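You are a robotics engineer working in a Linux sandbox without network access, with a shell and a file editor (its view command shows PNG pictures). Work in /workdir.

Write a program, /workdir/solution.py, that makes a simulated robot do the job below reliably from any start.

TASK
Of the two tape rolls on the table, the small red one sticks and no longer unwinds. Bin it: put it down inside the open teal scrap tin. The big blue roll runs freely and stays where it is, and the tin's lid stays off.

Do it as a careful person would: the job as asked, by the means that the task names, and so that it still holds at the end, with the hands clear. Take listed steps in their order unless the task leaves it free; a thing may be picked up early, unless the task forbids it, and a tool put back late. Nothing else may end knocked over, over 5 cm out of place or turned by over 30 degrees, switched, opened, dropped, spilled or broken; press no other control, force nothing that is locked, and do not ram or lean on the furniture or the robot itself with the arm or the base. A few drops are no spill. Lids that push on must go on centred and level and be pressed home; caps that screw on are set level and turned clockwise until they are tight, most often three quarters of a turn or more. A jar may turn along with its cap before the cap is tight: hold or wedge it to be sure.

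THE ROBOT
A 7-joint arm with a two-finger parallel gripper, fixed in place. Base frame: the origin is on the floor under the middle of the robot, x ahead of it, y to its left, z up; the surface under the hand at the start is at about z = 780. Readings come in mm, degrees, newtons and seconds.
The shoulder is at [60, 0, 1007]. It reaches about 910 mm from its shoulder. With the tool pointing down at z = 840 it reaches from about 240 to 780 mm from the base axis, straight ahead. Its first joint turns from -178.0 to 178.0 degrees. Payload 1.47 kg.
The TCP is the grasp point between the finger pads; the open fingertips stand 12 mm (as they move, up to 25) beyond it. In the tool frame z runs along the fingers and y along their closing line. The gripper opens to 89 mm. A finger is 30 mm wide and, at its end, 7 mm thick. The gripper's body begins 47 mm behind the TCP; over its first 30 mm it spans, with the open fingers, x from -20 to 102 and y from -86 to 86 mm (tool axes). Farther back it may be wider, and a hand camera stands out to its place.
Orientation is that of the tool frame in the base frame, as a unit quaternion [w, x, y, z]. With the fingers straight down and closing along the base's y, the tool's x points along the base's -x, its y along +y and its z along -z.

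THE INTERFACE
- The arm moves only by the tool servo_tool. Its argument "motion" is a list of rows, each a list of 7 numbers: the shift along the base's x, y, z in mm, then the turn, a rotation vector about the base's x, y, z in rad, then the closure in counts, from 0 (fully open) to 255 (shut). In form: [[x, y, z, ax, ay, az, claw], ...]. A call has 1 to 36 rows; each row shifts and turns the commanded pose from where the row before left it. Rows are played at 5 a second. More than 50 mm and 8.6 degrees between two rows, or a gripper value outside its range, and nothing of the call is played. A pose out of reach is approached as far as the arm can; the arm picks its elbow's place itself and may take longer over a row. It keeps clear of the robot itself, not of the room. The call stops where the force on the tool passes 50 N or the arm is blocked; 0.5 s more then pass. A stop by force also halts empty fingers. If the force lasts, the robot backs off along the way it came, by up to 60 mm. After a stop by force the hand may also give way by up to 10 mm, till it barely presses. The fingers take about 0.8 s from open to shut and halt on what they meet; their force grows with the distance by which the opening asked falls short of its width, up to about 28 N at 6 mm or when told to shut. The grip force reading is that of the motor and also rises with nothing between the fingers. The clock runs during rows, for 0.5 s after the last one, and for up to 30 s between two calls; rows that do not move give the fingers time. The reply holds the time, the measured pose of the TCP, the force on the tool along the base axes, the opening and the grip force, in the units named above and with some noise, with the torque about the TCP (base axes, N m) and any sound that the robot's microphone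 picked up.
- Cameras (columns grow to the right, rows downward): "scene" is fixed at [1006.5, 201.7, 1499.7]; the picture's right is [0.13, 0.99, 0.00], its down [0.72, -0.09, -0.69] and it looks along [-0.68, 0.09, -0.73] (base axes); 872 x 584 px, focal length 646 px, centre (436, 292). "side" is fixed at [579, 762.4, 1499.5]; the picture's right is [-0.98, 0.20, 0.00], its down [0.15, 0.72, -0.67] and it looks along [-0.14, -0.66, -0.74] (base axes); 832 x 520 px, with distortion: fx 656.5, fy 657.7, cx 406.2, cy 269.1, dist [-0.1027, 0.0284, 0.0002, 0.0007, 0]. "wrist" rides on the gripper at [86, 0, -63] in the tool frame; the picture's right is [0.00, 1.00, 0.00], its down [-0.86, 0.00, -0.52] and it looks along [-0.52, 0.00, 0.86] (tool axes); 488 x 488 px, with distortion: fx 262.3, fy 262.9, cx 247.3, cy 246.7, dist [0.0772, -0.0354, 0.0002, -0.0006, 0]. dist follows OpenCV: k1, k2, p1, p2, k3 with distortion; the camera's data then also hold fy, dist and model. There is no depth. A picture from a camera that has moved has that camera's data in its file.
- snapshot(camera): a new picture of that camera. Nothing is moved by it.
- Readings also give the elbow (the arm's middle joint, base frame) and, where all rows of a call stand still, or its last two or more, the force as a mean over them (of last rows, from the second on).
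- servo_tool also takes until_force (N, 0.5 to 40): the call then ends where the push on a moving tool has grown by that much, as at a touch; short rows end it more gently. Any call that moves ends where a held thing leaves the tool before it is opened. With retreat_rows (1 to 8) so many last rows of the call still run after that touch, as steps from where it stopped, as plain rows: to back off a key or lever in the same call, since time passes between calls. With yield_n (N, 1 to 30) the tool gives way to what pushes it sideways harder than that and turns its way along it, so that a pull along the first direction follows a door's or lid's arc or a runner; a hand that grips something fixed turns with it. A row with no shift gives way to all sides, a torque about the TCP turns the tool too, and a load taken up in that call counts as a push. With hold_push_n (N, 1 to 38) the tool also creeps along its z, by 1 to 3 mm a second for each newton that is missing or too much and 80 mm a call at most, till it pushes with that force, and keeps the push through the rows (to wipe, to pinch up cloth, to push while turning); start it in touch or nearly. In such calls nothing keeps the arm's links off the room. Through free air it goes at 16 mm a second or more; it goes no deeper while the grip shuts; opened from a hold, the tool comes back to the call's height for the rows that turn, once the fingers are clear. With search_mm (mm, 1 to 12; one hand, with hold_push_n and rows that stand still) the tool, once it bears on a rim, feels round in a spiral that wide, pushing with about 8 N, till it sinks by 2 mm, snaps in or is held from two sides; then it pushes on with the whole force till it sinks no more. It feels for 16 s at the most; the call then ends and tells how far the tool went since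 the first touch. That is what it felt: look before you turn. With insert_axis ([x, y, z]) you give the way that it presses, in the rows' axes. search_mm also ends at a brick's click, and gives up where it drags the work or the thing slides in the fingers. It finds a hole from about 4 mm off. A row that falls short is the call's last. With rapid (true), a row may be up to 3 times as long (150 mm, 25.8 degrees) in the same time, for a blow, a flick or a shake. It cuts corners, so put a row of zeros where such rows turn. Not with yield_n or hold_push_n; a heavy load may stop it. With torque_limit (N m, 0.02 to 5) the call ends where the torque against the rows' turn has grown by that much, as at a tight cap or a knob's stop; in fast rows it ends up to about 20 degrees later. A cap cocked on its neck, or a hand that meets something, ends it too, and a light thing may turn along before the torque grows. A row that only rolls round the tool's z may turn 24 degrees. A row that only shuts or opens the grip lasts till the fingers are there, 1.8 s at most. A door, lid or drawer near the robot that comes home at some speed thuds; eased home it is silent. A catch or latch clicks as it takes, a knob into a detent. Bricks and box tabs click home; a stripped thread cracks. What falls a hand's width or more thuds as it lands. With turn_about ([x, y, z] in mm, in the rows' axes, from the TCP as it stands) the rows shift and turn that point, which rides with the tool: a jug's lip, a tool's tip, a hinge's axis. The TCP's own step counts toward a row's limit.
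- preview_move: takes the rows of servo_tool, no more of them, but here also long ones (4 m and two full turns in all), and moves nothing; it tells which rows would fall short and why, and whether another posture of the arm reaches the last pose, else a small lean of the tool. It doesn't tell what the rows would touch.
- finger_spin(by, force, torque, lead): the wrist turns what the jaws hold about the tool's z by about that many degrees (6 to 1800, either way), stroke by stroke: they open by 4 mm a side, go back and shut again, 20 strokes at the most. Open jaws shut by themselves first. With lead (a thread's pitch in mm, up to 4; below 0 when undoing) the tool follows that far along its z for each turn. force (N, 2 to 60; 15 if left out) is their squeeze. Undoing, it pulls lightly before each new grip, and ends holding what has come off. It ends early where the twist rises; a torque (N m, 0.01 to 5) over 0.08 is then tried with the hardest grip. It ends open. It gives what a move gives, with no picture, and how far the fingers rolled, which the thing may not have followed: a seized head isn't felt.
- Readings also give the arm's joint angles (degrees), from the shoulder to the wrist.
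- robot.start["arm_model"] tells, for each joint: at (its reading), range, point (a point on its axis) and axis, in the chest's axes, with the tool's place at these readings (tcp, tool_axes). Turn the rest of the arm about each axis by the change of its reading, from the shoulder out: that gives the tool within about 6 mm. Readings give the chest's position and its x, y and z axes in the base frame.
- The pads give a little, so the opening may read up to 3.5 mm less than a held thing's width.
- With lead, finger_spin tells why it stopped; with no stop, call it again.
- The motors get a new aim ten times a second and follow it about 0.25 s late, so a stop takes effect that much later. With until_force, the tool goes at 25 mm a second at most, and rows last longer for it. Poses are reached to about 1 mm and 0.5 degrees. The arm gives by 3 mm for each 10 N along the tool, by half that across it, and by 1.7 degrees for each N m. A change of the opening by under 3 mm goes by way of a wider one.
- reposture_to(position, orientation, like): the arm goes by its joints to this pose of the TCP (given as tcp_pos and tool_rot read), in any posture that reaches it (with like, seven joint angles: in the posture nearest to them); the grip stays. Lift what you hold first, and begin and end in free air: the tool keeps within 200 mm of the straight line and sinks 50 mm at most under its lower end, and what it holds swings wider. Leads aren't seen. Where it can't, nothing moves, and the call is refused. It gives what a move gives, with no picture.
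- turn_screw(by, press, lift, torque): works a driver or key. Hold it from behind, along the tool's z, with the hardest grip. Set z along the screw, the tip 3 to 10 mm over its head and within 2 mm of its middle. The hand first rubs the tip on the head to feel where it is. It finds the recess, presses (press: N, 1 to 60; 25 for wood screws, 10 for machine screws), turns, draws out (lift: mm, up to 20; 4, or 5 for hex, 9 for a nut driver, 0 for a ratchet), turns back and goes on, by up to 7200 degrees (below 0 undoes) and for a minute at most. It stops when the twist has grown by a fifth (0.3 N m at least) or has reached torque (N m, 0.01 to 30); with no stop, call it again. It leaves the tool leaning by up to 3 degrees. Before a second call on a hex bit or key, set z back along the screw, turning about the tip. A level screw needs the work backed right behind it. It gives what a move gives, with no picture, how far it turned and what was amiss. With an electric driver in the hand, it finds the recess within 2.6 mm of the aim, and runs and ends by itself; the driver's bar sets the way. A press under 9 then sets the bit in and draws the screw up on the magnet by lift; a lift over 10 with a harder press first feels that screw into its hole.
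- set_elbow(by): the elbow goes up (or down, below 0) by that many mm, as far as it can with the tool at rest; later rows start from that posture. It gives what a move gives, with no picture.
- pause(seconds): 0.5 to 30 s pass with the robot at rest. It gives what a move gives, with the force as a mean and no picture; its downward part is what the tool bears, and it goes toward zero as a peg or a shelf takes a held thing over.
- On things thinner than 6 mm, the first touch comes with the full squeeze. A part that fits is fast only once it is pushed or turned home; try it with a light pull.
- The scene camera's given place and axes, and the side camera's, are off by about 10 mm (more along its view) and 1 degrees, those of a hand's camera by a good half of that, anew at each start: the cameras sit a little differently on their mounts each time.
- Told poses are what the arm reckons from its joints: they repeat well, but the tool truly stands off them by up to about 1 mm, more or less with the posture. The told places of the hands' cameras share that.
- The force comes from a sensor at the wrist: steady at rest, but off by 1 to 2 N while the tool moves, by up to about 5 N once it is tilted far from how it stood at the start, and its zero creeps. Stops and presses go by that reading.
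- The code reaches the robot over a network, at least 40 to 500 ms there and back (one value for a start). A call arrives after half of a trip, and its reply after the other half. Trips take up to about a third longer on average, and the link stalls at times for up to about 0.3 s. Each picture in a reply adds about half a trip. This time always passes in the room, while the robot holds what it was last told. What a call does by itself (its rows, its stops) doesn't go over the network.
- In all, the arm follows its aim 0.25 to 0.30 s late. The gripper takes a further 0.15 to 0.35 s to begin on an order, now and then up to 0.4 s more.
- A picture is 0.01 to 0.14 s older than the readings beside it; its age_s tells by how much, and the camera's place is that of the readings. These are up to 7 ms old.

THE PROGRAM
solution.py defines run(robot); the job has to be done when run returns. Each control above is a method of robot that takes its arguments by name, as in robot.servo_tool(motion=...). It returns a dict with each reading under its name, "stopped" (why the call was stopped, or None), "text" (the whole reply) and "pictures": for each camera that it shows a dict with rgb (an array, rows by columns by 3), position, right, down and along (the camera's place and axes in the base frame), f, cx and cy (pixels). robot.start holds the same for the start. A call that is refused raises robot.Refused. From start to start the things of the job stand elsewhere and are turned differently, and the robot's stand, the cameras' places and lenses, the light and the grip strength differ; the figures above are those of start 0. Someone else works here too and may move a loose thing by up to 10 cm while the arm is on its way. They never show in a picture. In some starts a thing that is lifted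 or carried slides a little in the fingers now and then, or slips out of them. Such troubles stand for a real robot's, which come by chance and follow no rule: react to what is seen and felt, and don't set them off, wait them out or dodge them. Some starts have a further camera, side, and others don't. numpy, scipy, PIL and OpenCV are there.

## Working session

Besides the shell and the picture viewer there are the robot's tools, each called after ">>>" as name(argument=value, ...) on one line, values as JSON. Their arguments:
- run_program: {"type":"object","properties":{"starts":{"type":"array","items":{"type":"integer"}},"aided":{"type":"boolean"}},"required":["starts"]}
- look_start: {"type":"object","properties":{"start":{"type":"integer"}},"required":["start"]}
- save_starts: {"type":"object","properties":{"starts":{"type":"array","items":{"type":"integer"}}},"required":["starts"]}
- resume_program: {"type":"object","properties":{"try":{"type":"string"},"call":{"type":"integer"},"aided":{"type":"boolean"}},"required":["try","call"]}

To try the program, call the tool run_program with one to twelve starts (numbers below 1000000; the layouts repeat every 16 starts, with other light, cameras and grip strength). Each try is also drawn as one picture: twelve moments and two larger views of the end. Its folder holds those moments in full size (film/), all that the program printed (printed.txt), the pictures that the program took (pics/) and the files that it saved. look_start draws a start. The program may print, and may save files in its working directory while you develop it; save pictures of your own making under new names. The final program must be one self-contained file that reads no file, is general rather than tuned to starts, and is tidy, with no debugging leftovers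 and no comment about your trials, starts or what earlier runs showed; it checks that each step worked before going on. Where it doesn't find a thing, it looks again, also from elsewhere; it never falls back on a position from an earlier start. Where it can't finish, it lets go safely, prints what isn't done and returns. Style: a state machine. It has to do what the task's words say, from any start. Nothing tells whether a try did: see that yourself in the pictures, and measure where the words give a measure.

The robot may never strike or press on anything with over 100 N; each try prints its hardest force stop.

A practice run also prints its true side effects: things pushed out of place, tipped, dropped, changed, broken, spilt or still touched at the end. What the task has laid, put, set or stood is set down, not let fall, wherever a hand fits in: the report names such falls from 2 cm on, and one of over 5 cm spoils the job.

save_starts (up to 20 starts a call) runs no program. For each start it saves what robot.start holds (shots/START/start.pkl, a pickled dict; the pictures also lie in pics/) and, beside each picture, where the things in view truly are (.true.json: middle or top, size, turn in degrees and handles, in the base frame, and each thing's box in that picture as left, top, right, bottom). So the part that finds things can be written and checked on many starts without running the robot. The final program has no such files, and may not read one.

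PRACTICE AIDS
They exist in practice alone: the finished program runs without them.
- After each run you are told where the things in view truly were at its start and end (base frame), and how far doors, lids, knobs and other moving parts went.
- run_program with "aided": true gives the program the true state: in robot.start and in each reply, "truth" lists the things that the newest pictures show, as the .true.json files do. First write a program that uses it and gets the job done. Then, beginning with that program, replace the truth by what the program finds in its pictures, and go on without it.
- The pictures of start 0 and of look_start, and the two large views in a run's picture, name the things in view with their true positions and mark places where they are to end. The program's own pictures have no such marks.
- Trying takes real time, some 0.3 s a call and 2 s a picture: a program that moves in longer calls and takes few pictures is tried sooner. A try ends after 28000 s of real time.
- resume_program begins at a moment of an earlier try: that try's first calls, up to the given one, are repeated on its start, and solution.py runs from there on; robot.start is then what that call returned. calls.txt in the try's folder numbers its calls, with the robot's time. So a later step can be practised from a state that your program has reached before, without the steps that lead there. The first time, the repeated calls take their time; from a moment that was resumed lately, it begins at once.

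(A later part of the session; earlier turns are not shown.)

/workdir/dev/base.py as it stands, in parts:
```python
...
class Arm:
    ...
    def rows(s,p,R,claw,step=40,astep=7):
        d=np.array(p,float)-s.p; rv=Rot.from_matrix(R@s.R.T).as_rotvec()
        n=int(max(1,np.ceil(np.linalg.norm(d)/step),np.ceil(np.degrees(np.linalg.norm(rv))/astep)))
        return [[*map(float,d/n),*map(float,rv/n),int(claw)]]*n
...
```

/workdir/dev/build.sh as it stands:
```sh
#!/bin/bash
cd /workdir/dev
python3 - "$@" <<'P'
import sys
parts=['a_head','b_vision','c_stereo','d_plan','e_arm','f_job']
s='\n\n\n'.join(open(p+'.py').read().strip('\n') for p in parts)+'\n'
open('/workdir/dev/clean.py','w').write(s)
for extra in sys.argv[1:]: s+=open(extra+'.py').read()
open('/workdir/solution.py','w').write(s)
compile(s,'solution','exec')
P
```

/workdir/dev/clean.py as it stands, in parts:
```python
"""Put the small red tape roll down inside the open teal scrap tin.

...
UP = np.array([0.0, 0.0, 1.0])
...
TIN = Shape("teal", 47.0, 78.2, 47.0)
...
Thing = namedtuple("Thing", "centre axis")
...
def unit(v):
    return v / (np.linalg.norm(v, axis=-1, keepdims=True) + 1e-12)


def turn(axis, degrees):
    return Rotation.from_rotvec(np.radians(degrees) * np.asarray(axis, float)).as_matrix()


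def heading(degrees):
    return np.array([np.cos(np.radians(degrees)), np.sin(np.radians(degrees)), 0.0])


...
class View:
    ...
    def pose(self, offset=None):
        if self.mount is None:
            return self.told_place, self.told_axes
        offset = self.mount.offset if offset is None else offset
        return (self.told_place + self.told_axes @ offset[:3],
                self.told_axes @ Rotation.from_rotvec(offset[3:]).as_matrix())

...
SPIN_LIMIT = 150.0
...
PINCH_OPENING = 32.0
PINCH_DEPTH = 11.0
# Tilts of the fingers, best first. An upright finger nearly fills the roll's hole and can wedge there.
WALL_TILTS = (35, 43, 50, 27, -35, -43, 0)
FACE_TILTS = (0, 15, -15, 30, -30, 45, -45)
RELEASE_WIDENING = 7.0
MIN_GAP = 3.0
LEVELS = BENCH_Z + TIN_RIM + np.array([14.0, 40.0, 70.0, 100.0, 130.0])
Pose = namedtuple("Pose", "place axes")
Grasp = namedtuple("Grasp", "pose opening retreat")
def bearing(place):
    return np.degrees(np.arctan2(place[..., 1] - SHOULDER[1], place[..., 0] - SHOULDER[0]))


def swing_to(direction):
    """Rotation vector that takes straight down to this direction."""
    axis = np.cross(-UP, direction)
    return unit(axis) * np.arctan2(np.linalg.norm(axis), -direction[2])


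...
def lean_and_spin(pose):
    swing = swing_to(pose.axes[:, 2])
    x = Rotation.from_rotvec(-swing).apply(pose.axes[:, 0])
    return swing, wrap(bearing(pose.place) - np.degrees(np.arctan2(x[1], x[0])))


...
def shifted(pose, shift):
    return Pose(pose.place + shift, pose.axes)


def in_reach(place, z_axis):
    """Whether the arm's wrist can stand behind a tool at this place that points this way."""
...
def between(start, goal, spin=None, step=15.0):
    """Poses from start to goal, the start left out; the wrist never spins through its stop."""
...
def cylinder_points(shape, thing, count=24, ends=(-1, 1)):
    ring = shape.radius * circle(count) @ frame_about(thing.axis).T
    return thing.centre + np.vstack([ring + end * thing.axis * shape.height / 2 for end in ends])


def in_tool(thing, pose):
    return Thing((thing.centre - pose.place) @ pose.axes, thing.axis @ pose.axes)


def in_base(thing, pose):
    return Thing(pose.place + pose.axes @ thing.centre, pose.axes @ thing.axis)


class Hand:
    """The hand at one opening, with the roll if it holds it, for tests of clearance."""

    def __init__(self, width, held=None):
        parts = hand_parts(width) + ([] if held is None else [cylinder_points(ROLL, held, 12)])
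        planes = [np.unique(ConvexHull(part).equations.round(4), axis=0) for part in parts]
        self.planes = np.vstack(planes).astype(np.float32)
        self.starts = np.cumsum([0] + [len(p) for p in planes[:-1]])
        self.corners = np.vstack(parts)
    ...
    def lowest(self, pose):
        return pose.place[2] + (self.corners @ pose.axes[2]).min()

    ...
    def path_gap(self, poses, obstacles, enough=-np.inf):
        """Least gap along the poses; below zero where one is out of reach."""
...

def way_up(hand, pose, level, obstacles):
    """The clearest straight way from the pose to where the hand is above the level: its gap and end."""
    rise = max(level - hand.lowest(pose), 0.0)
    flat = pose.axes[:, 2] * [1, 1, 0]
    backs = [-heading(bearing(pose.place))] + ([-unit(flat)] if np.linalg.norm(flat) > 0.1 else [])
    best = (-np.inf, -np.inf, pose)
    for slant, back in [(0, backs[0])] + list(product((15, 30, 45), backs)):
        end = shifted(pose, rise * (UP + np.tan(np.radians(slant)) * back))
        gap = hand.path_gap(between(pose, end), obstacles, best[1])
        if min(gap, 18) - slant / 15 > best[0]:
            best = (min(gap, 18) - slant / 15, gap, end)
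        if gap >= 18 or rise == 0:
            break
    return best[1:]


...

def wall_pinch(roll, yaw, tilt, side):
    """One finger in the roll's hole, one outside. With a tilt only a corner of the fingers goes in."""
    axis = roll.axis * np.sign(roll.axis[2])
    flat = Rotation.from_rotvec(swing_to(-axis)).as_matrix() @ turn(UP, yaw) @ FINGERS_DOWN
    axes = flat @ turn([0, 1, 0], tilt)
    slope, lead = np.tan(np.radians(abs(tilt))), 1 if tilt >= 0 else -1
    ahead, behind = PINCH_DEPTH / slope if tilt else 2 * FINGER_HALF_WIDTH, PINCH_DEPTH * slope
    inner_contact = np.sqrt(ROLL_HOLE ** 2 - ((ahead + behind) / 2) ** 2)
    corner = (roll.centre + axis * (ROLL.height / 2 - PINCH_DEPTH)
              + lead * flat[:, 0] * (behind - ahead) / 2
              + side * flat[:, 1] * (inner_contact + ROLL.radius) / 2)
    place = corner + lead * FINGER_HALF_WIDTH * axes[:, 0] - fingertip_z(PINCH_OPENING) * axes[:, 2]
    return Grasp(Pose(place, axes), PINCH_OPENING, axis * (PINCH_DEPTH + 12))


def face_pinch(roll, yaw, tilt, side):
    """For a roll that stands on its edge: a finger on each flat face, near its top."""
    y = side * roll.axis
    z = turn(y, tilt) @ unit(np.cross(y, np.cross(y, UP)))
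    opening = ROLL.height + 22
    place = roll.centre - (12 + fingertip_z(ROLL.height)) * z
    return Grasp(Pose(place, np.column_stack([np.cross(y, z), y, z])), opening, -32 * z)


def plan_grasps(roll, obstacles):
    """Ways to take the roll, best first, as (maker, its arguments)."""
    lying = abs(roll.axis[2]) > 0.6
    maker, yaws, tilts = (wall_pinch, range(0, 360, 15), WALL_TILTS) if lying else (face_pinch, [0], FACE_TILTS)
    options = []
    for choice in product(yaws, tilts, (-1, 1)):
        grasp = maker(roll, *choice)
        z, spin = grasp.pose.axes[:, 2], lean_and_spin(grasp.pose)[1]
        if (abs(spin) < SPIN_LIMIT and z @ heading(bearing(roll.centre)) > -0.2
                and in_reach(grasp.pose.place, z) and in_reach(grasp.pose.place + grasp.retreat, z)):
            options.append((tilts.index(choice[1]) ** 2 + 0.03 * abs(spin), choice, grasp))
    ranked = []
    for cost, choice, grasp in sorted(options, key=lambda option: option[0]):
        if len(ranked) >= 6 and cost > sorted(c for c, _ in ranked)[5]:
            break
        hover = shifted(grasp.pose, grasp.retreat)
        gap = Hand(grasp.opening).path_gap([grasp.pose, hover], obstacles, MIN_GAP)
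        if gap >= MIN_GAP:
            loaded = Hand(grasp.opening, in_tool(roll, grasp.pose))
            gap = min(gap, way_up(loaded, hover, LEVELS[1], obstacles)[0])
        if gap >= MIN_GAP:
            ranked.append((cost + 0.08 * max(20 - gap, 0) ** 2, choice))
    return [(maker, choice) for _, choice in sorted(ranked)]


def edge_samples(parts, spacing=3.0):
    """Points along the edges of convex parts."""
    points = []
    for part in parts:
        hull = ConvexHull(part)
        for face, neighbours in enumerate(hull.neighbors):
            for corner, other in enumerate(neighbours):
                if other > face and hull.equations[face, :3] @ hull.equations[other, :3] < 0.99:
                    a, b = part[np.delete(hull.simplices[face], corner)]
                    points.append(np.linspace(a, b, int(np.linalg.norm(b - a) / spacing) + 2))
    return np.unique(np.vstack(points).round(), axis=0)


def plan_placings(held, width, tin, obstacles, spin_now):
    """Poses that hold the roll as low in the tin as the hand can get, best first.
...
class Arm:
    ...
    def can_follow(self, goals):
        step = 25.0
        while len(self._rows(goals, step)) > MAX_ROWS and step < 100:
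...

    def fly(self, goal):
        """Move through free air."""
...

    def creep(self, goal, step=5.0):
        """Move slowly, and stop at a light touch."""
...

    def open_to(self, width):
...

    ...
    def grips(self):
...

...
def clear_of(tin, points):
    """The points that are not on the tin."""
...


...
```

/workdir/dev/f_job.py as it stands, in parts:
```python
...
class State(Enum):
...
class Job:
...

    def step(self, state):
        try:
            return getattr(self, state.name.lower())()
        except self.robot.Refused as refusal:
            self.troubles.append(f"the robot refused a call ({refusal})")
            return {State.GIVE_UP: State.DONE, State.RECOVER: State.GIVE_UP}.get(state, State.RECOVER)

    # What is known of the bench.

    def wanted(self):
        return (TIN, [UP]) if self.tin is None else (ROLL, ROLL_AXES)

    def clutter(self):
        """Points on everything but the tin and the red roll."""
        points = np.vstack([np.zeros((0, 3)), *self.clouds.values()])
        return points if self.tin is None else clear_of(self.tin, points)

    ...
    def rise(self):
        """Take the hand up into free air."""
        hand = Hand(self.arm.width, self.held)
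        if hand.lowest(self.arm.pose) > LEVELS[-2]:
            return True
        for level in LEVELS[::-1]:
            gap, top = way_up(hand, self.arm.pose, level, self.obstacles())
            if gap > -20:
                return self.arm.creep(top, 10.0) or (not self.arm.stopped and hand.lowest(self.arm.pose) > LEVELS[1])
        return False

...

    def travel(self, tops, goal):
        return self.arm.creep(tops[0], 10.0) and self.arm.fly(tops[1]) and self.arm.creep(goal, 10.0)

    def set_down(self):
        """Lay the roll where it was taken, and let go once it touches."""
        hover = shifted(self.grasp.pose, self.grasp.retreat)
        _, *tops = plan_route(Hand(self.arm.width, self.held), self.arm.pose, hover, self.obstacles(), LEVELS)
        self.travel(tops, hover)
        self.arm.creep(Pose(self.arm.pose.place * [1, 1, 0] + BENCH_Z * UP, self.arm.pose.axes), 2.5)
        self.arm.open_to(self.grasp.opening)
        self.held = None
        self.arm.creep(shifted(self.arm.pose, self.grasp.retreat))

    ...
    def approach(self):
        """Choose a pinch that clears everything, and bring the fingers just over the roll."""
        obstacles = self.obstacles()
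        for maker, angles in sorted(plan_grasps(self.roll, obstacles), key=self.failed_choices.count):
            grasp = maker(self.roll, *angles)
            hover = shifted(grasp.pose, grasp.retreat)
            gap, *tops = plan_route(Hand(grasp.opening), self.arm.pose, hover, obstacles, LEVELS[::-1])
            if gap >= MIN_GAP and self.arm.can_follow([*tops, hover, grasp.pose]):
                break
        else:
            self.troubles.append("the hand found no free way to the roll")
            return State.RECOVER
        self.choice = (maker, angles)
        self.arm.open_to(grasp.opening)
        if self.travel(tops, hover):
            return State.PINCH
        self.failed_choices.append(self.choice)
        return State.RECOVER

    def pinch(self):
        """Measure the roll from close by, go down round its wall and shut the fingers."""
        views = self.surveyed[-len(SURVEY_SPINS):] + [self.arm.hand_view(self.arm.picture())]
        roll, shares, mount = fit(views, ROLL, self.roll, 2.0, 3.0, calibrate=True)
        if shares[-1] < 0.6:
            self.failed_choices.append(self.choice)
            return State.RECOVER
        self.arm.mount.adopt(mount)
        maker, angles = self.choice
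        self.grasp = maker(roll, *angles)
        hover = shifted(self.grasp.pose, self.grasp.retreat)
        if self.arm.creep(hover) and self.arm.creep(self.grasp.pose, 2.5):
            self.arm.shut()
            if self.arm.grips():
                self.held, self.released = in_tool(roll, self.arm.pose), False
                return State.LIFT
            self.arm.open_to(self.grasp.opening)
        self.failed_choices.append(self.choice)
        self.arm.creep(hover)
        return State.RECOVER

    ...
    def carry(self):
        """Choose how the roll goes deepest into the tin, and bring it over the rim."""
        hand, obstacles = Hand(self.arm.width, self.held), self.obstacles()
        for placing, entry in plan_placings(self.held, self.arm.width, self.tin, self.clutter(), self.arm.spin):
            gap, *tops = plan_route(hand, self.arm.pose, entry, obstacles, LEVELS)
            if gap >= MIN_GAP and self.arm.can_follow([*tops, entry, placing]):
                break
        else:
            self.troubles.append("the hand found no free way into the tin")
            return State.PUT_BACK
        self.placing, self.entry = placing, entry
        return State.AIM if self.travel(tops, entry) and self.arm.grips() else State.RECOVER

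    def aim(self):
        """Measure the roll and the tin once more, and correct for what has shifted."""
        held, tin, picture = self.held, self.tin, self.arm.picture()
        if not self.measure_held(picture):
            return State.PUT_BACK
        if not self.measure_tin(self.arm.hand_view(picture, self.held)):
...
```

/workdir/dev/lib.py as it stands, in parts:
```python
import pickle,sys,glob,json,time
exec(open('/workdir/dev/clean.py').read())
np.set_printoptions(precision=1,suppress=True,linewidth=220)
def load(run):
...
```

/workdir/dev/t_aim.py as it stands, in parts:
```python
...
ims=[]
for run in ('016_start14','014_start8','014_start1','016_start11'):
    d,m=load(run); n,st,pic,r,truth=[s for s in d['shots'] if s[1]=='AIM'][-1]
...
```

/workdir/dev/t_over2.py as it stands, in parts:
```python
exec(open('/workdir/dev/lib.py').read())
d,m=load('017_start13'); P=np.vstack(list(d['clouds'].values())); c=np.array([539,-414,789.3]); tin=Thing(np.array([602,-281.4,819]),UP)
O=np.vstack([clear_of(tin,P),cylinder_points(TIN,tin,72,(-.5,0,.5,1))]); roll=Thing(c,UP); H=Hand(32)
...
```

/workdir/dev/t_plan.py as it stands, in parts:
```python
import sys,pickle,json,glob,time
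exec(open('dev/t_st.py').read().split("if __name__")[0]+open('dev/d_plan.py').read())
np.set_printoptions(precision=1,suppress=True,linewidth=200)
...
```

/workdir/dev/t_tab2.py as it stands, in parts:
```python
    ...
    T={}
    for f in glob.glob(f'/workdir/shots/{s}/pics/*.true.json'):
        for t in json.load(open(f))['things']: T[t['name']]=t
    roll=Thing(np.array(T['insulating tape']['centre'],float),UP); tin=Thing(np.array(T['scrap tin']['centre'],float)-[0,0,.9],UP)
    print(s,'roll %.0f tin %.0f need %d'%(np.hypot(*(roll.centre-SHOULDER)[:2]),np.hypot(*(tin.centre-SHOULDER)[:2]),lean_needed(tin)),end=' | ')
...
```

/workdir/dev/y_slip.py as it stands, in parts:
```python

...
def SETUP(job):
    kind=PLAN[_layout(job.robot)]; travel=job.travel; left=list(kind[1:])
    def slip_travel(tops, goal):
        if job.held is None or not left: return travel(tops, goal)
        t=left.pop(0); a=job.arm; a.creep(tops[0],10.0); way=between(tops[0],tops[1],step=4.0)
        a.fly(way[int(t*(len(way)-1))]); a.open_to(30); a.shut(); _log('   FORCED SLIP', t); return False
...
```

```bash
cd /workdir/dev; cp clean.py old_clean.py; cat > t_map.py <<'E'
import sys
src=sys.argv[1]
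exec(open('/workdir/dev/lib.py').read().replace('dev/clean.py','dev/'+src))
from multiprocessing import Pool
RUNS={0:'016_start0',1:'014_start1',2:'016_start2',3:'016_start3',4:'014_start4',5:'014_start5',6:'017_start6',7:'014_start7',8:'014_start8',9:'014_start9',10:'016_start10',11:'016_start11',12:'016_start12',13:'017_start13',14:'016_start14',15:'016_start15'}
def truth(s):
    T={}
    for f in glob.glob(f'/workdir/shots/{s}/pics/*.true.json'):
        for t in json.load(open(f))['things']: T[t['name']]=np.array(t['centre'],float)
    return T['insulating tape'],Thing(T['scrap tin']-[0,0,.9],UP)
def job(s):
    c,tin=truth(s); d,m=load(RUNS[s]); P=clear_of(tin,np.vstack(list(d['clouds'].values())))
    O=np.vstack([P,cylinder_points(TIN,tin,72,(-.5,0,.5,1))]); low=cKDTree(P[P[:,2]<835][:,:2]); rows=[]; n=bad=0; t0=time.time(); worst=0; tl=Counter()
    R=turn(UP,bearing(c))
    for x in range(100,-101,-25):
        row=''
        for y in range(100,-101,-25):
            p=c+R@[x,y,0]; p[2]=789.1
            if np.hypot(x,y)>103: row+=' '; continue
            if low.query(p[:2])[0]<38 or np.linalg.norm((p-tin.centre)[:2])<88: row+='#'; continue
            t1=time.time(); G=plan_grasps(Thing(p,UP),O); worst=max(worst,time.time()-t1); n+=1; bad+=not G
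            row+='X' if not G else {35:'.',43:'4',50:'5',58:'6',65:'7',27:'2',0:'0'}.get(G[0][1][1],'-')
        rows.append(row)
    return s,n,bad,worst,rows
with Pool(2) as p: out=p.map(job,range(16))
for k in (0,8):
    print(' | '.join('%2d %2d/%2d ' %(o[0],o[2],o[1]) for o in out[k:k+8]))
    for i in range(9): print(' | '.join(o[4][i] for o in out[k:k+8]))
print('bad',sum(o[2] for o in out),'of',sum(o[1] for o in out),'worst time',max(o[3] for o in out))
E
time OMP_NUM_THREADS=1 OPENBLAS_NUM_THREADS=1 python3 t_map.py old_clean.py
```

```text
 0  0/49  |  1  3/46  |  2  0/49  |  3  1/17  |  4  0/42  |  5  0/36  |  6  0/47  |  7  7/37 
    .     |     X     |     5     |     #     |     #     |     .     |     .     |     #    
  .....   |   XX5.4   |   ..4..   |   #####   |   ##...   |   .....   |   .....   |   #####  
 .......  |  #444...  |  .......  |  #######  |  #......  |  .......  |  .......  |  ####XXX 
 .......  |  #44....  |  .......  |  #######  |  .......  |  .......  |  .......  |  ##44XXX 
......... | #4....... | ......... | X4.4##### | ........# | ....####. | 5........ | ....4X44.
 .......  |  .......  |  .......  |  4.5####  |  ......#  |  ...####  |  .......  |  ......4 
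 .......  |  .......  |  .......  |  4...###  |  ......#  |  ....##.  |  #......  |  .....44 
  .....   |   .....   |   .....   |   .....   |   .....   |   ##.4.   |   #....   |   .....  
    .     |     .     |     .     |     .     |     .     |     #     |     .     |     .    
 8  0/32  |  9  2/17  | 10  0/47  | 11  0/42  | 12  3/23  | 13  6/19  | 14  0/48  | 15  0/32 
    #     |     #     |     .     |     .     |     #     |     #     |     .     |     4    
  #####   |   #####   |   .....   |   .....   |   #####   |   X####   |   .....   |   ##.##  
 ...##..  |  #######  |  .......  |  .......  |  ####4XX  |  X######  |  ......#  |  #...### 
 .......  |  #######  |  .......  |  .......  |  5544##X  |  X######  |  .......  |  ....### 
....###.. | ####.#.X4 | #.......# | ......... | ##44####5 | XX####### | ......... | .....####
 ...###.  |  ....42X  |  .......  |  ##.....  |  #..###4  |  X4.4###  |  .......  |  .....## 
 ...###.  |  ...4###  |  .......  |  ###....  |  #..###.  |  5...###  |  .......  |  ....... 
  .....   |   ..###   |   .....   |   ##...   |   .....   |   .....   |   .....   |   .....  
    .     |     #     |     .     |     .     |     .     |     .     |     .     |     .    
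bad 22 of 583 worst time 1.7666895389556885
real	0m56.163s
user	1m37.098s
sys	0m0.380s
```

```bash
cd /workdir/dev; cp d_plan.py d_plan.bak; cp f_job.py f_job.bak; cp e_arm.py e_arm.bak; python3 - <<'E'
s=open('d_plan.py').read()
old=s[s.index('def way_up'):s.index('def wall_pinch')]
new='''def through(corners):
    """Poses along straight legs between the corners, the first corner left out."""
    return [pose for start, goal in zip(corners, corners[1:]) for pose in between(start, goal)]


def way_up(hand, pose, level, obstacles):
    """The clearest way from the pose to where the hand is above the level: its gap and its corners.

    It goes straight up, or slants back, or first backs out from under an overhang.
    """
    rise = max(level - hand.lowest(pose), 0.0) * UP
    flat = pose.axes[:, 2] * [1, 1, 0]
    backs = [-heading(bearing(pose.place))] + ([-unit(flat)] if np.linalg.norm(flat) > 0.1 else [])
    ways = [(0, [rise])]
    for length, back in product((25, 50, 90), backs):
        ways += [(length / 25, [length * back + rise]), (length / 25 + 1, [length * back, length * back + rise])]
    best = (-np.inf, -np.inf, [])
    for cost, shifts in ways:
        corners = [shifted(pose, shift) for shift in shifts]
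        gap = hand.path_gap(through([pose] + corners), obstacles, best[0] + cost)
        if min(gap, 18) - cost > best[0]:
            best = (min(gap, 18) - cost, gap, corners)
        if gap >= 18 or not rise.any():
            break
    return best[1:]


def plan_route(hand, start, goal, obstacles, levels):
    """Up, across and down, at the first level that is clear: the gap, the corners up and the corners down."""
    best = (-np.inf, [start], [goal])
    for level in levels:
        (gap0, up), (gap1, down) = (way_up(hand, pose, level, obstacles) for pose in (start, goal))
        gap = min(gap0 + 6, gap1 + 6, hand.path_gap(between(up[-1], down[-1]), obstacles, best[0]))
        if gap > best[0] + 2:
            best = (gap, up, down[::-1] + [goal])
        if gap >= 13:
            break
    return best


'''
s=s.replace(old,new)
s=s.replace("def wall_pinch(roll, yaw, tilt, side):","def wall_pinch(roll, yaw, tilt, side, backing):")
s=s.replace('''With a tilt only a corner of the fingers goes in."""''','''With a tilt only a corner of the fingers goes in.

    The hand leaves along the roll's axis or, backing, along the fingers.
    """''')
s=s.replace("    return Grasp(Pose(place, axes), PINCH_OPENING, axis * (PINCH_DEPTH + 12))","    away = axes[:, 2] / (axes[:, 2] @ axis) if backing else axis\n    return Grasp(Pose(place, axes), PINCH_OPENING, away * (PINCH_DEPTH + 10))")
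s=s.replace("def face_pinch(roll, yaw, tilt, side):","def face_pinch(roll, tilt, side):")
s=s.replace("WALL_TILTS = (35, 43, 50, 27, -35, -43, 0)","WALL_TILTS = (35, 43, 50, 27, 58, -35, -43, 65, 0)")
old=s[s.index('def plan_grasps'):s.index('def edge_samples')]
new='''def plan_grasps(roll, obstacles):
    """Ways to take the roll, best first, as (maker, its arguments)."""
    if abs(roll.axis[2]) > 0.6:
        kinds = [(WALL_TILTS.index(choice[1]) ** 1.5 + 2 * choice[3], wall_pinch, choice)
                 for choice in product(range(0, 360, 15), WALL_TILTS, (-1, 1), (False, True))]
    else:
        kinds = [(0.2 * abs(choice[0]), face_pinch, choice) for choice in product(range(-45, 46, 15), (-1, 1))]
    options = []
    for cost, maker, choice in kinds:
        grasp = maker(roll, *choice)
        z, spin = grasp.pose.axes[:, 2], lean_and_spin(grasp.pose)[1]
        if (abs(spin) < SPIN_LIMIT and z @ heading(bearing(roll.centre)) > -0.2
                and in_reach(grasp.pose.place, z) and in_reach(grasp.pose.place + grasp.retreat, z)):
            options.append((cost + 0.03 * abs(spin), (maker, choice), grasp))
    ranked = []
    for cost, choice, grasp in sorted(options, key=lambda option: option[0]):
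        if len(ranked) >= 6 and cost > sorted(c for c, _ in ranked)[5]:
            break
        hover = shifted(grasp.pose, grasp.retreat)
        gap = Hand(grasp.opening).path_gap([grasp.pose, hover], obstacles, MIN_GAP)
        if gap >= MIN_GAP:
            loaded = Hand(grasp.opening, in_tool(roll, grasp.pose))
            gap = min(gap, loaded.gap(hover, obstacles) + 3, way_up(loaded, hover, LEVELS[1], obstacles)[0] + 3)
        if gap >= MIN_GAP:
            ranked.append((cost + 0.08 * max(20 - gap, 0) ** 2, choice))
    return [choice for _, choice in sorted(ranked, key=lambda option: option[0])]


'''
s=s.replace(old,new).replace("FACE_TILTS = (0, 15, -15, 30, -30, 45, -45)\n","")
open('d_plan.py','w').write(s)
E
./build.sh z_debug; time OMP_NUM_THREADS=1 OPENBLAS_NUM_THREADS=1 python3 t_map.py clean.py
```

```text
 0  0/49  |  1  0/46  |  2  0/49  |  3  0/17  |  4  0/42  |  5  0/36  |  6  0/47  |  7  1/37 
    .     |     6     |     4     |     #     |     #     |     .     |     .     |     #    
  .....   |   546.4   |   ..4..   |   #####   |   ##...   |   .....   |   .....   |   #####  
 .......  |  #664...  |  .......  |  #######  |  #......  |  .......  |  .......  |  ####5X5 
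 .......  |  #54....  |  .......  |  #######  |  .......  |  .......  |  .......  |  ##55445 
......... | #........ | ......... | 54.4##### | ........# | ....####. | 5........ | ....4665.
 .......  |  .......  |  .......  |  645####  |  ......#  |  ...####  |  .......  |  ......4 
 .......  |  .......  |  .......  |  4...###  |  ......#  |  ....##.  |  #......  |  .....44 
  .....   |   .....   |   .....   |   .....   |   .....   |   ##.4.   |   #....   |   .....  
    .     |     .     |     .     |     .     |     .     |     #     |     .     |     .    
 8  0/32  |  9  2/17  | 10  0/47  | 11  0/42  | 12  0/23  | 13  3/19  | 14  0/48  | 15  0/32 
    #     |     #     |     .     |     .     |     #     |     #     |     .     |     4    
  #####   |   #####   |   .....   |   .....   |   #####   |   X####   |   .....   |   ##.##  
 ...##..  |  #######  |  .......  |  .......  |  ####656  |  X######  |  ......#  |  #...### 
 .......  |  #######  |  .......  |  .......  |  6444##4  |  X######  |  .......  |  ....### 
....###.. | ####.#.X4 | #.......# | ......... | ##44####5 | 65####### | ......... | .....####
 ...###.  |  ....42X  |  .......  |  ##.....  |  #..###4  |  45.4###  |  .......  |  .....## 
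 ...###.  |  ...4###  |  .......  |  ###....  |  #..###.  |  5...###  |  .......  |  ....... 
  .....   |   ..###   |   .....   |   ##...   |   .....   |   .....   |   .....   |   .....  
    .     |     #     |     .     |     .     |     .     |     .     |     .     |     .    
bad 6 of 583 worst time 3.8970842361450195
real	2m6.905s
user	3m35.098s
sys	0m0.623s
```

```bash
cd /workdir/dev; python3 - <<'E'
s=open('f_job.py').read()
def rep(a,b):
    global s
    assert s.count(a)==1,(a,s.count(a)); s=s.replace(a,b)
rep("""            gap, top = way_up(hand, self.arm.pose, level, self.obstacles())
            if gap > -20:
                return self.arm.creep(top, 10.0) or (not self.arm.stopped and hand.lowest(self.arm.pose) > LEVELS[1])
""","""            gap, corners = way_up(hand, self.arm.pose, level, self.obstacles())
            if gap > -20:
                return self.thread(corners) or (not self.arm.stopped and hand.lowest(self.arm.pose) > LEVELS[1])
""")
rep("""    def travel(self, tops, goal):
        return self.arm.creep(tops[0], 10.0) and self.arm.fly(tops[1]) and self.arm.creep(goal, 10.0)
""","""    def thread(self, corners):
        return all(self.arm.creep(corner, 10.0) for corner in corners)

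    def route(self, hand, goals, beyond, levels, least_gap=MIN_GAP):
        \"\"\"The corners up and down of a clear way through the goals, if the arm can follow it and go beyond.\"\"\"
        obstacles = self.obstacles()
        gap, up, down = plan_route(hand, self.arm.pose, goals[0], obstacles, levels)
        down = down + goals[1:]
        clear = min(gap, hand.path_gap(through(goals), obstacles)) >= least_gap
        return (up, down) if clear and self.arm.can_follow([*up, *down, beyond]) else None

    def travel(self, up, down):
        return self.thread(up) and self.arm.fly(down[0]) and self.thread(down[1:])
""")
rep("""        _, *tops = plan_route(Hand(self.arm.width, self.held), self.arm.pose, hover, self.obstacles(), LEVELS)
        self.travel(tops, hover)
""","""        _, up, down = plan_route(Hand(self.arm.width, self.held), self.arm.pose, hover, self.obstacles(), LEVELS)
        self.travel(up, down)
""")
rep("""        obstacles = self.obstacles()
        for maker, angles in sorted(plan_grasps(self.roll, obstacles), key=self.failed_choices.count):
            grasp = maker(self.roll, *angles)
            hover = shifted(grasp.pose, grasp.retreat)
            gap, *tops = plan_route(Hand(grasp.opening), self.arm.pose, hover, obstacles, LEVELS[::-1])
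            if gap >= MIN_GAP and self.arm.can_follow([*tops, hover, grasp.pose]):
                break
        else:
            self.troubles.append("the hand found no free way to the roll")
            return State.RECOVER
        self.choice = (maker, angles)
        self.arm.open_to(grasp.opening)
        if self.travel(tops, hover):
""","""        for maker, settings in sorted(plan_grasps(self.roll, self.obstacles()), key=self.failed_choices.count):
            grasp = maker(self.roll, *settings)
            route = self.route(Hand(grasp.opening), [shifted(grasp.pose, grasp.retreat)], grasp.pose, LEVELS[::-1])
            if route:
                break
        else:
            return self.after_trouble("the hand found no free way to the roll", State.RECOVER)
        self.choice = (maker, settings)
        self.arm.open_to(grasp.opening)
        if self.travel(*route):
""")
rep("""        maker, angles = self.choice
        self.grasp = maker(roll, *angles)""","""        maker, settings = self.choice
        self.grasp = maker(roll, *settings)""")
rep("if shares[-1] < 0.6:","if shares[-1] < 0.45:")
rep("""        \"\"\"Choose how the roll goes deepest into the tin, and bring it over the rim.\"\"\"
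        hand, obstacles = Hand(self.arm.width, self.held), self.obstacles()
        for placing, entry in plan_placings(self.held, self.arm.width, self.tin, self.clutter(), self.arm.spin):
            gap, *tops = plan_route(hand, self.arm.pose, entry, obstacles, LEVELS)
            if gap >= MIN_GAP and self.arm.can_follow([*tops, entry, placing]):
                break
        else:
            self.troubles.append("the hand found no free way into the tin")
            return State.PUT_BACK
        self.placing, self.entry = placing, entry
        return State.AIM if self.travel(tops, entry) and self.arm.grips() else State.RECOVER
""","""        \"\"\"Choose how the roll goes deepest into the tin, and bring it over the rim.

        Where there is room it stays level till it is over the tin: a roll that falls aslant runs away.
        \"\"\"
        hand = Hand(self.arm.width, self.held)
        for placing, entry in plan_placings(self.held, self.arm.width, self.tin, self.clutter(), self.arm.spin):
            route = None
            if np.linalg.norm(entry.place - self.arm.pose.place) > 60:
                route = self.route(hand, [levelled(entry, self.held), entry], placing, LEVELS, 10.0)
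            route = route or self.route(hand, [entry], placing, LEVELS)
            if route:
                break
        else:
            return self.after_trouble("the hand found no free way into the tin", State.PUT_BACK)
        self.placing, self.entry = placing, entry
        return State.AIM if self.travel(*route) and self.arm.grips() else State.RECOVER
""")
rep("""    # What is known of the bench.
""","""    def after_trouble(self, trouble, state):
        \"\"\"Note a trouble and go on in the given state, unless that trouble keeps coming back.\"\"\"
        self.troubles.append(trouble)
        return state if self.troubles.count(trouble) < 4 else State.GIVE_UP

    # What is known of the bench.
""")
open('f_job.py','w').write(s)
s=open('d_plan.py').read()
rep('''class Hand:''','''def levelled(pose, held):
    """The pose turned about the held roll's centre till the roll lies level; one held on edge stays so."""
    roll = in_base(held, pose)
    if abs(roll.axis[2]) < 0.6:
        return pose
    axes = Rotation.from_rotvec(-swing_to(-roll.axis * np.sign(roll.axis[2]))).as_matrix() @ pose.axes
    return Pose(roll.centre - axes @ held.centre, axes)


class Hand:''')
open('d_plan.py','w').write(s)
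s=open('y_slip.py').read()
rep("def slip_travel(tops, goal):","def slip_travel(up, down):")
rep("return travel(tops, goal)","return travel(up, down)")
rep("a.creep(tops[0],10.0); way=between(tops[0],tops[1],step=4.0)","job.thread(up); way=between(up[-1],down[0],step=4.0)")
open('y_slip.py','w').write(s)
E
./build.sh z_debug; sed 's/^MIN_GAP = 3.0/MIN_GAP = -1.0/' clean.py > lax_clean.py; OMP_NUM_THREADS=1 OPENBLAS_NUM_THREADS=1 python3 t_map.py lax_clean.py | tail -11
```

```text
 8  0/32  |  9  0/17  | 10  0/47  | 11  0/42  | 12  0/23  | 13  2/19  | 14  0/48  | 15  0/32 
    #     |     #     |     .     |     .     |     #     |     #     |     .     |     4    
  #####   |   #####   |   .....   |   .....   |   #####   |   X####   |   .....   |   ##.##  
 ...##..  |  #######  |  .......  |  .......  |  ####656  |  X######  |  ......#  |  #...### 
 .......  |  #######  |  .......  |  .......  |  6444##4  |  7######  |  .......  |  ....### 
....###.. | ####.#..4 | #.......# | ......... | ##44####5 | 65####### | ......... | .....####
 ...###.  |  ....422  |  .......  |  ##.....  |  #..###4  |  45.4###  |  .......  |  .....## 
 ...###.  |  ...4###  |  .......  |  ###....  |  #..###.  |  5...###  |  .......  |  ....... 
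  .....   |   ..###   |   .....   |   ##...   |   .....   |   .....   |   .....   |   .....  
    .     |     #     |     .     |     .     |     .     |     .     |     .     |     .    
bad 2 of 583 worst time 7.817203760147095
```

```bash
cd /workdir/dev; ls -la; cat build.sh; wc -l a_head.py b_vision.py c_stereo.py d_plan.py e_arm.py f_job.py z_debug.py y_slip.py
```

```text
total 2968
drwxr-xr-x 2 agent agent    4096 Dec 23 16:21 .
drwxr-xr-x 7 agent agent    4096 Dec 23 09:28 ..
-rw-r--r-- 1 agent agent    3933 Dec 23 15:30 a_head.py
-rw-r--r-- 1 agent agent 2285044 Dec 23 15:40 aim.png
-rw-r--r-- 1 agent agent   14805 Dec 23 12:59 b_vision.py
-rw-r--r-- 1 agent agent    2104 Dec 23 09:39 base.py
-rwxr-xr-x 1 agent agent     365 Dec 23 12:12 build.sh
-rw-r--r-- 1 agent agent    3712 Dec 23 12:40 c_stereo.py
-rw-r--r-- 1 agent agent   57543 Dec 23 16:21 clean.py
-rw-r--r-- 1 agent agent   12648 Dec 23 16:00 d_plan.bak
-rw-r--r-- 1 agent agent   13826 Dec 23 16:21 d_plan.py
-rw-r--r-- 1 agent agent    3910 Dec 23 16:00 e_arm.bak
-rw-r--r-- 1 agent agent    3910 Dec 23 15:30 e_arm.py
-rw-r--r-- 1 agent agent   16457 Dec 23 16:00 f_job.bak
-rw-r--r-- 1 agent agent   17357 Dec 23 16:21 f_job.py
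-rw-r--r-- 1 agent agent   57544 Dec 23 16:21 lax_clean.py
-rw-r--r-- 1 agent agent    1278 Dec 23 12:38 lib.py
-rw-r--r-- 1 agent agent   55465 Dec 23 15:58 old_clean.py
-rw-r--r-- 1 agent agent  332102 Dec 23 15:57 over.png
-rw-r--r-- 1 agent agent     824 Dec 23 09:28 p1.py
-rw-r--r-- 1 agent agent     652 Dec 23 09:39 p2.py
-rw-r--r-- 1 agent agent    1162 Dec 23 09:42 p3.py
-rw-r--r-- 1 agent agent    1192 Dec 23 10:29 p4.py
-rw-r--r-- 1 agent agent    1763 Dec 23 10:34 p5.py
-rwxr-xr-x 1 agent agent     300 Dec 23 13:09 show.sh
-rw-r--r-- 1 agent agent     497 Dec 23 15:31 t_adj.py
-rw-r--r-- 1 agent agent     795 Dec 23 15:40 t_aim.py
-rw-r--r-- 1 agent agent    1134 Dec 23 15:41 t_aim2.py
-rw-r--r-- 1 agent agent    3006 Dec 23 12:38 t_bias.py
-rw-r--r-- 1 agent agent    2273 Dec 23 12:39 t_bias2.py
-rw-r--r-- 1 agent agent     989 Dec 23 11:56 t_find.py
-rw-r--r-- 1 agent agent     859 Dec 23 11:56 t_fit.py
-rw-r--r-- 1 agent agent    1547 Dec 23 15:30 t_fk.py
-rw-r--r-- 1 agent agent    1276 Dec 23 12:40 t_hover.py
-rw-r--r-- 1 agent agent    1771 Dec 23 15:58 t_map.py
-rw-r--r-- 1 agent agent     609 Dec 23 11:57 t_mask.py
-rw-r--r-- 1 agent agent    1167 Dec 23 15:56 t_over.py
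-rw-r--r-- 1 agent agent     853 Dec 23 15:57 t_over2.py
-rw-r--r-- 1 agent agent    2372 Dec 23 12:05 t_plan.py
-rw-r--r-- 1 agent agent    1452 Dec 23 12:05 t_st.py
-rw-r--r-- 1 agent agent     792 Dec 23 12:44 t_tab.py
-rw-r--r-- 1 agent agent    1221 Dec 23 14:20 t_tab2.py
-rw-r--r-- 1 agent agent    2852 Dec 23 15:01 y_cor.py
-rw-r--r-- 1 agent agent    2410 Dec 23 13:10 y_rel.py
-rw-r--r-- 1 agent agent    1057 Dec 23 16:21 y_slip.py
-rw-r--r-- 1 agent agent    3768 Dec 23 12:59 z_debug.py
#!/bin/bash
cd /workdir/dev
python3 - "$@" <<'P'
import sys
parts=['a_head','b_vision','c_stereo','d_plan','e_arm','f_job']
s='\n\n\n'.join(open(p+'.py').read().strip('\n') for p in parts)+'\n'
open('/workdir/dev/clean.py','w').write(s)
for extra in sys.argv[1:]: s+=open(extra+'.py').read()
open('/workdir/solution.py','w').write(s)
compile(s,'solution','exec')
P
  111 a_head.py
  274 b_vision.py
   72 c_stereo.py
  285 d_plan.py
   98 e_arm.py
  373 f_job.py
   67 z_debug.py
   19 y_slip.py
 1299 total
```

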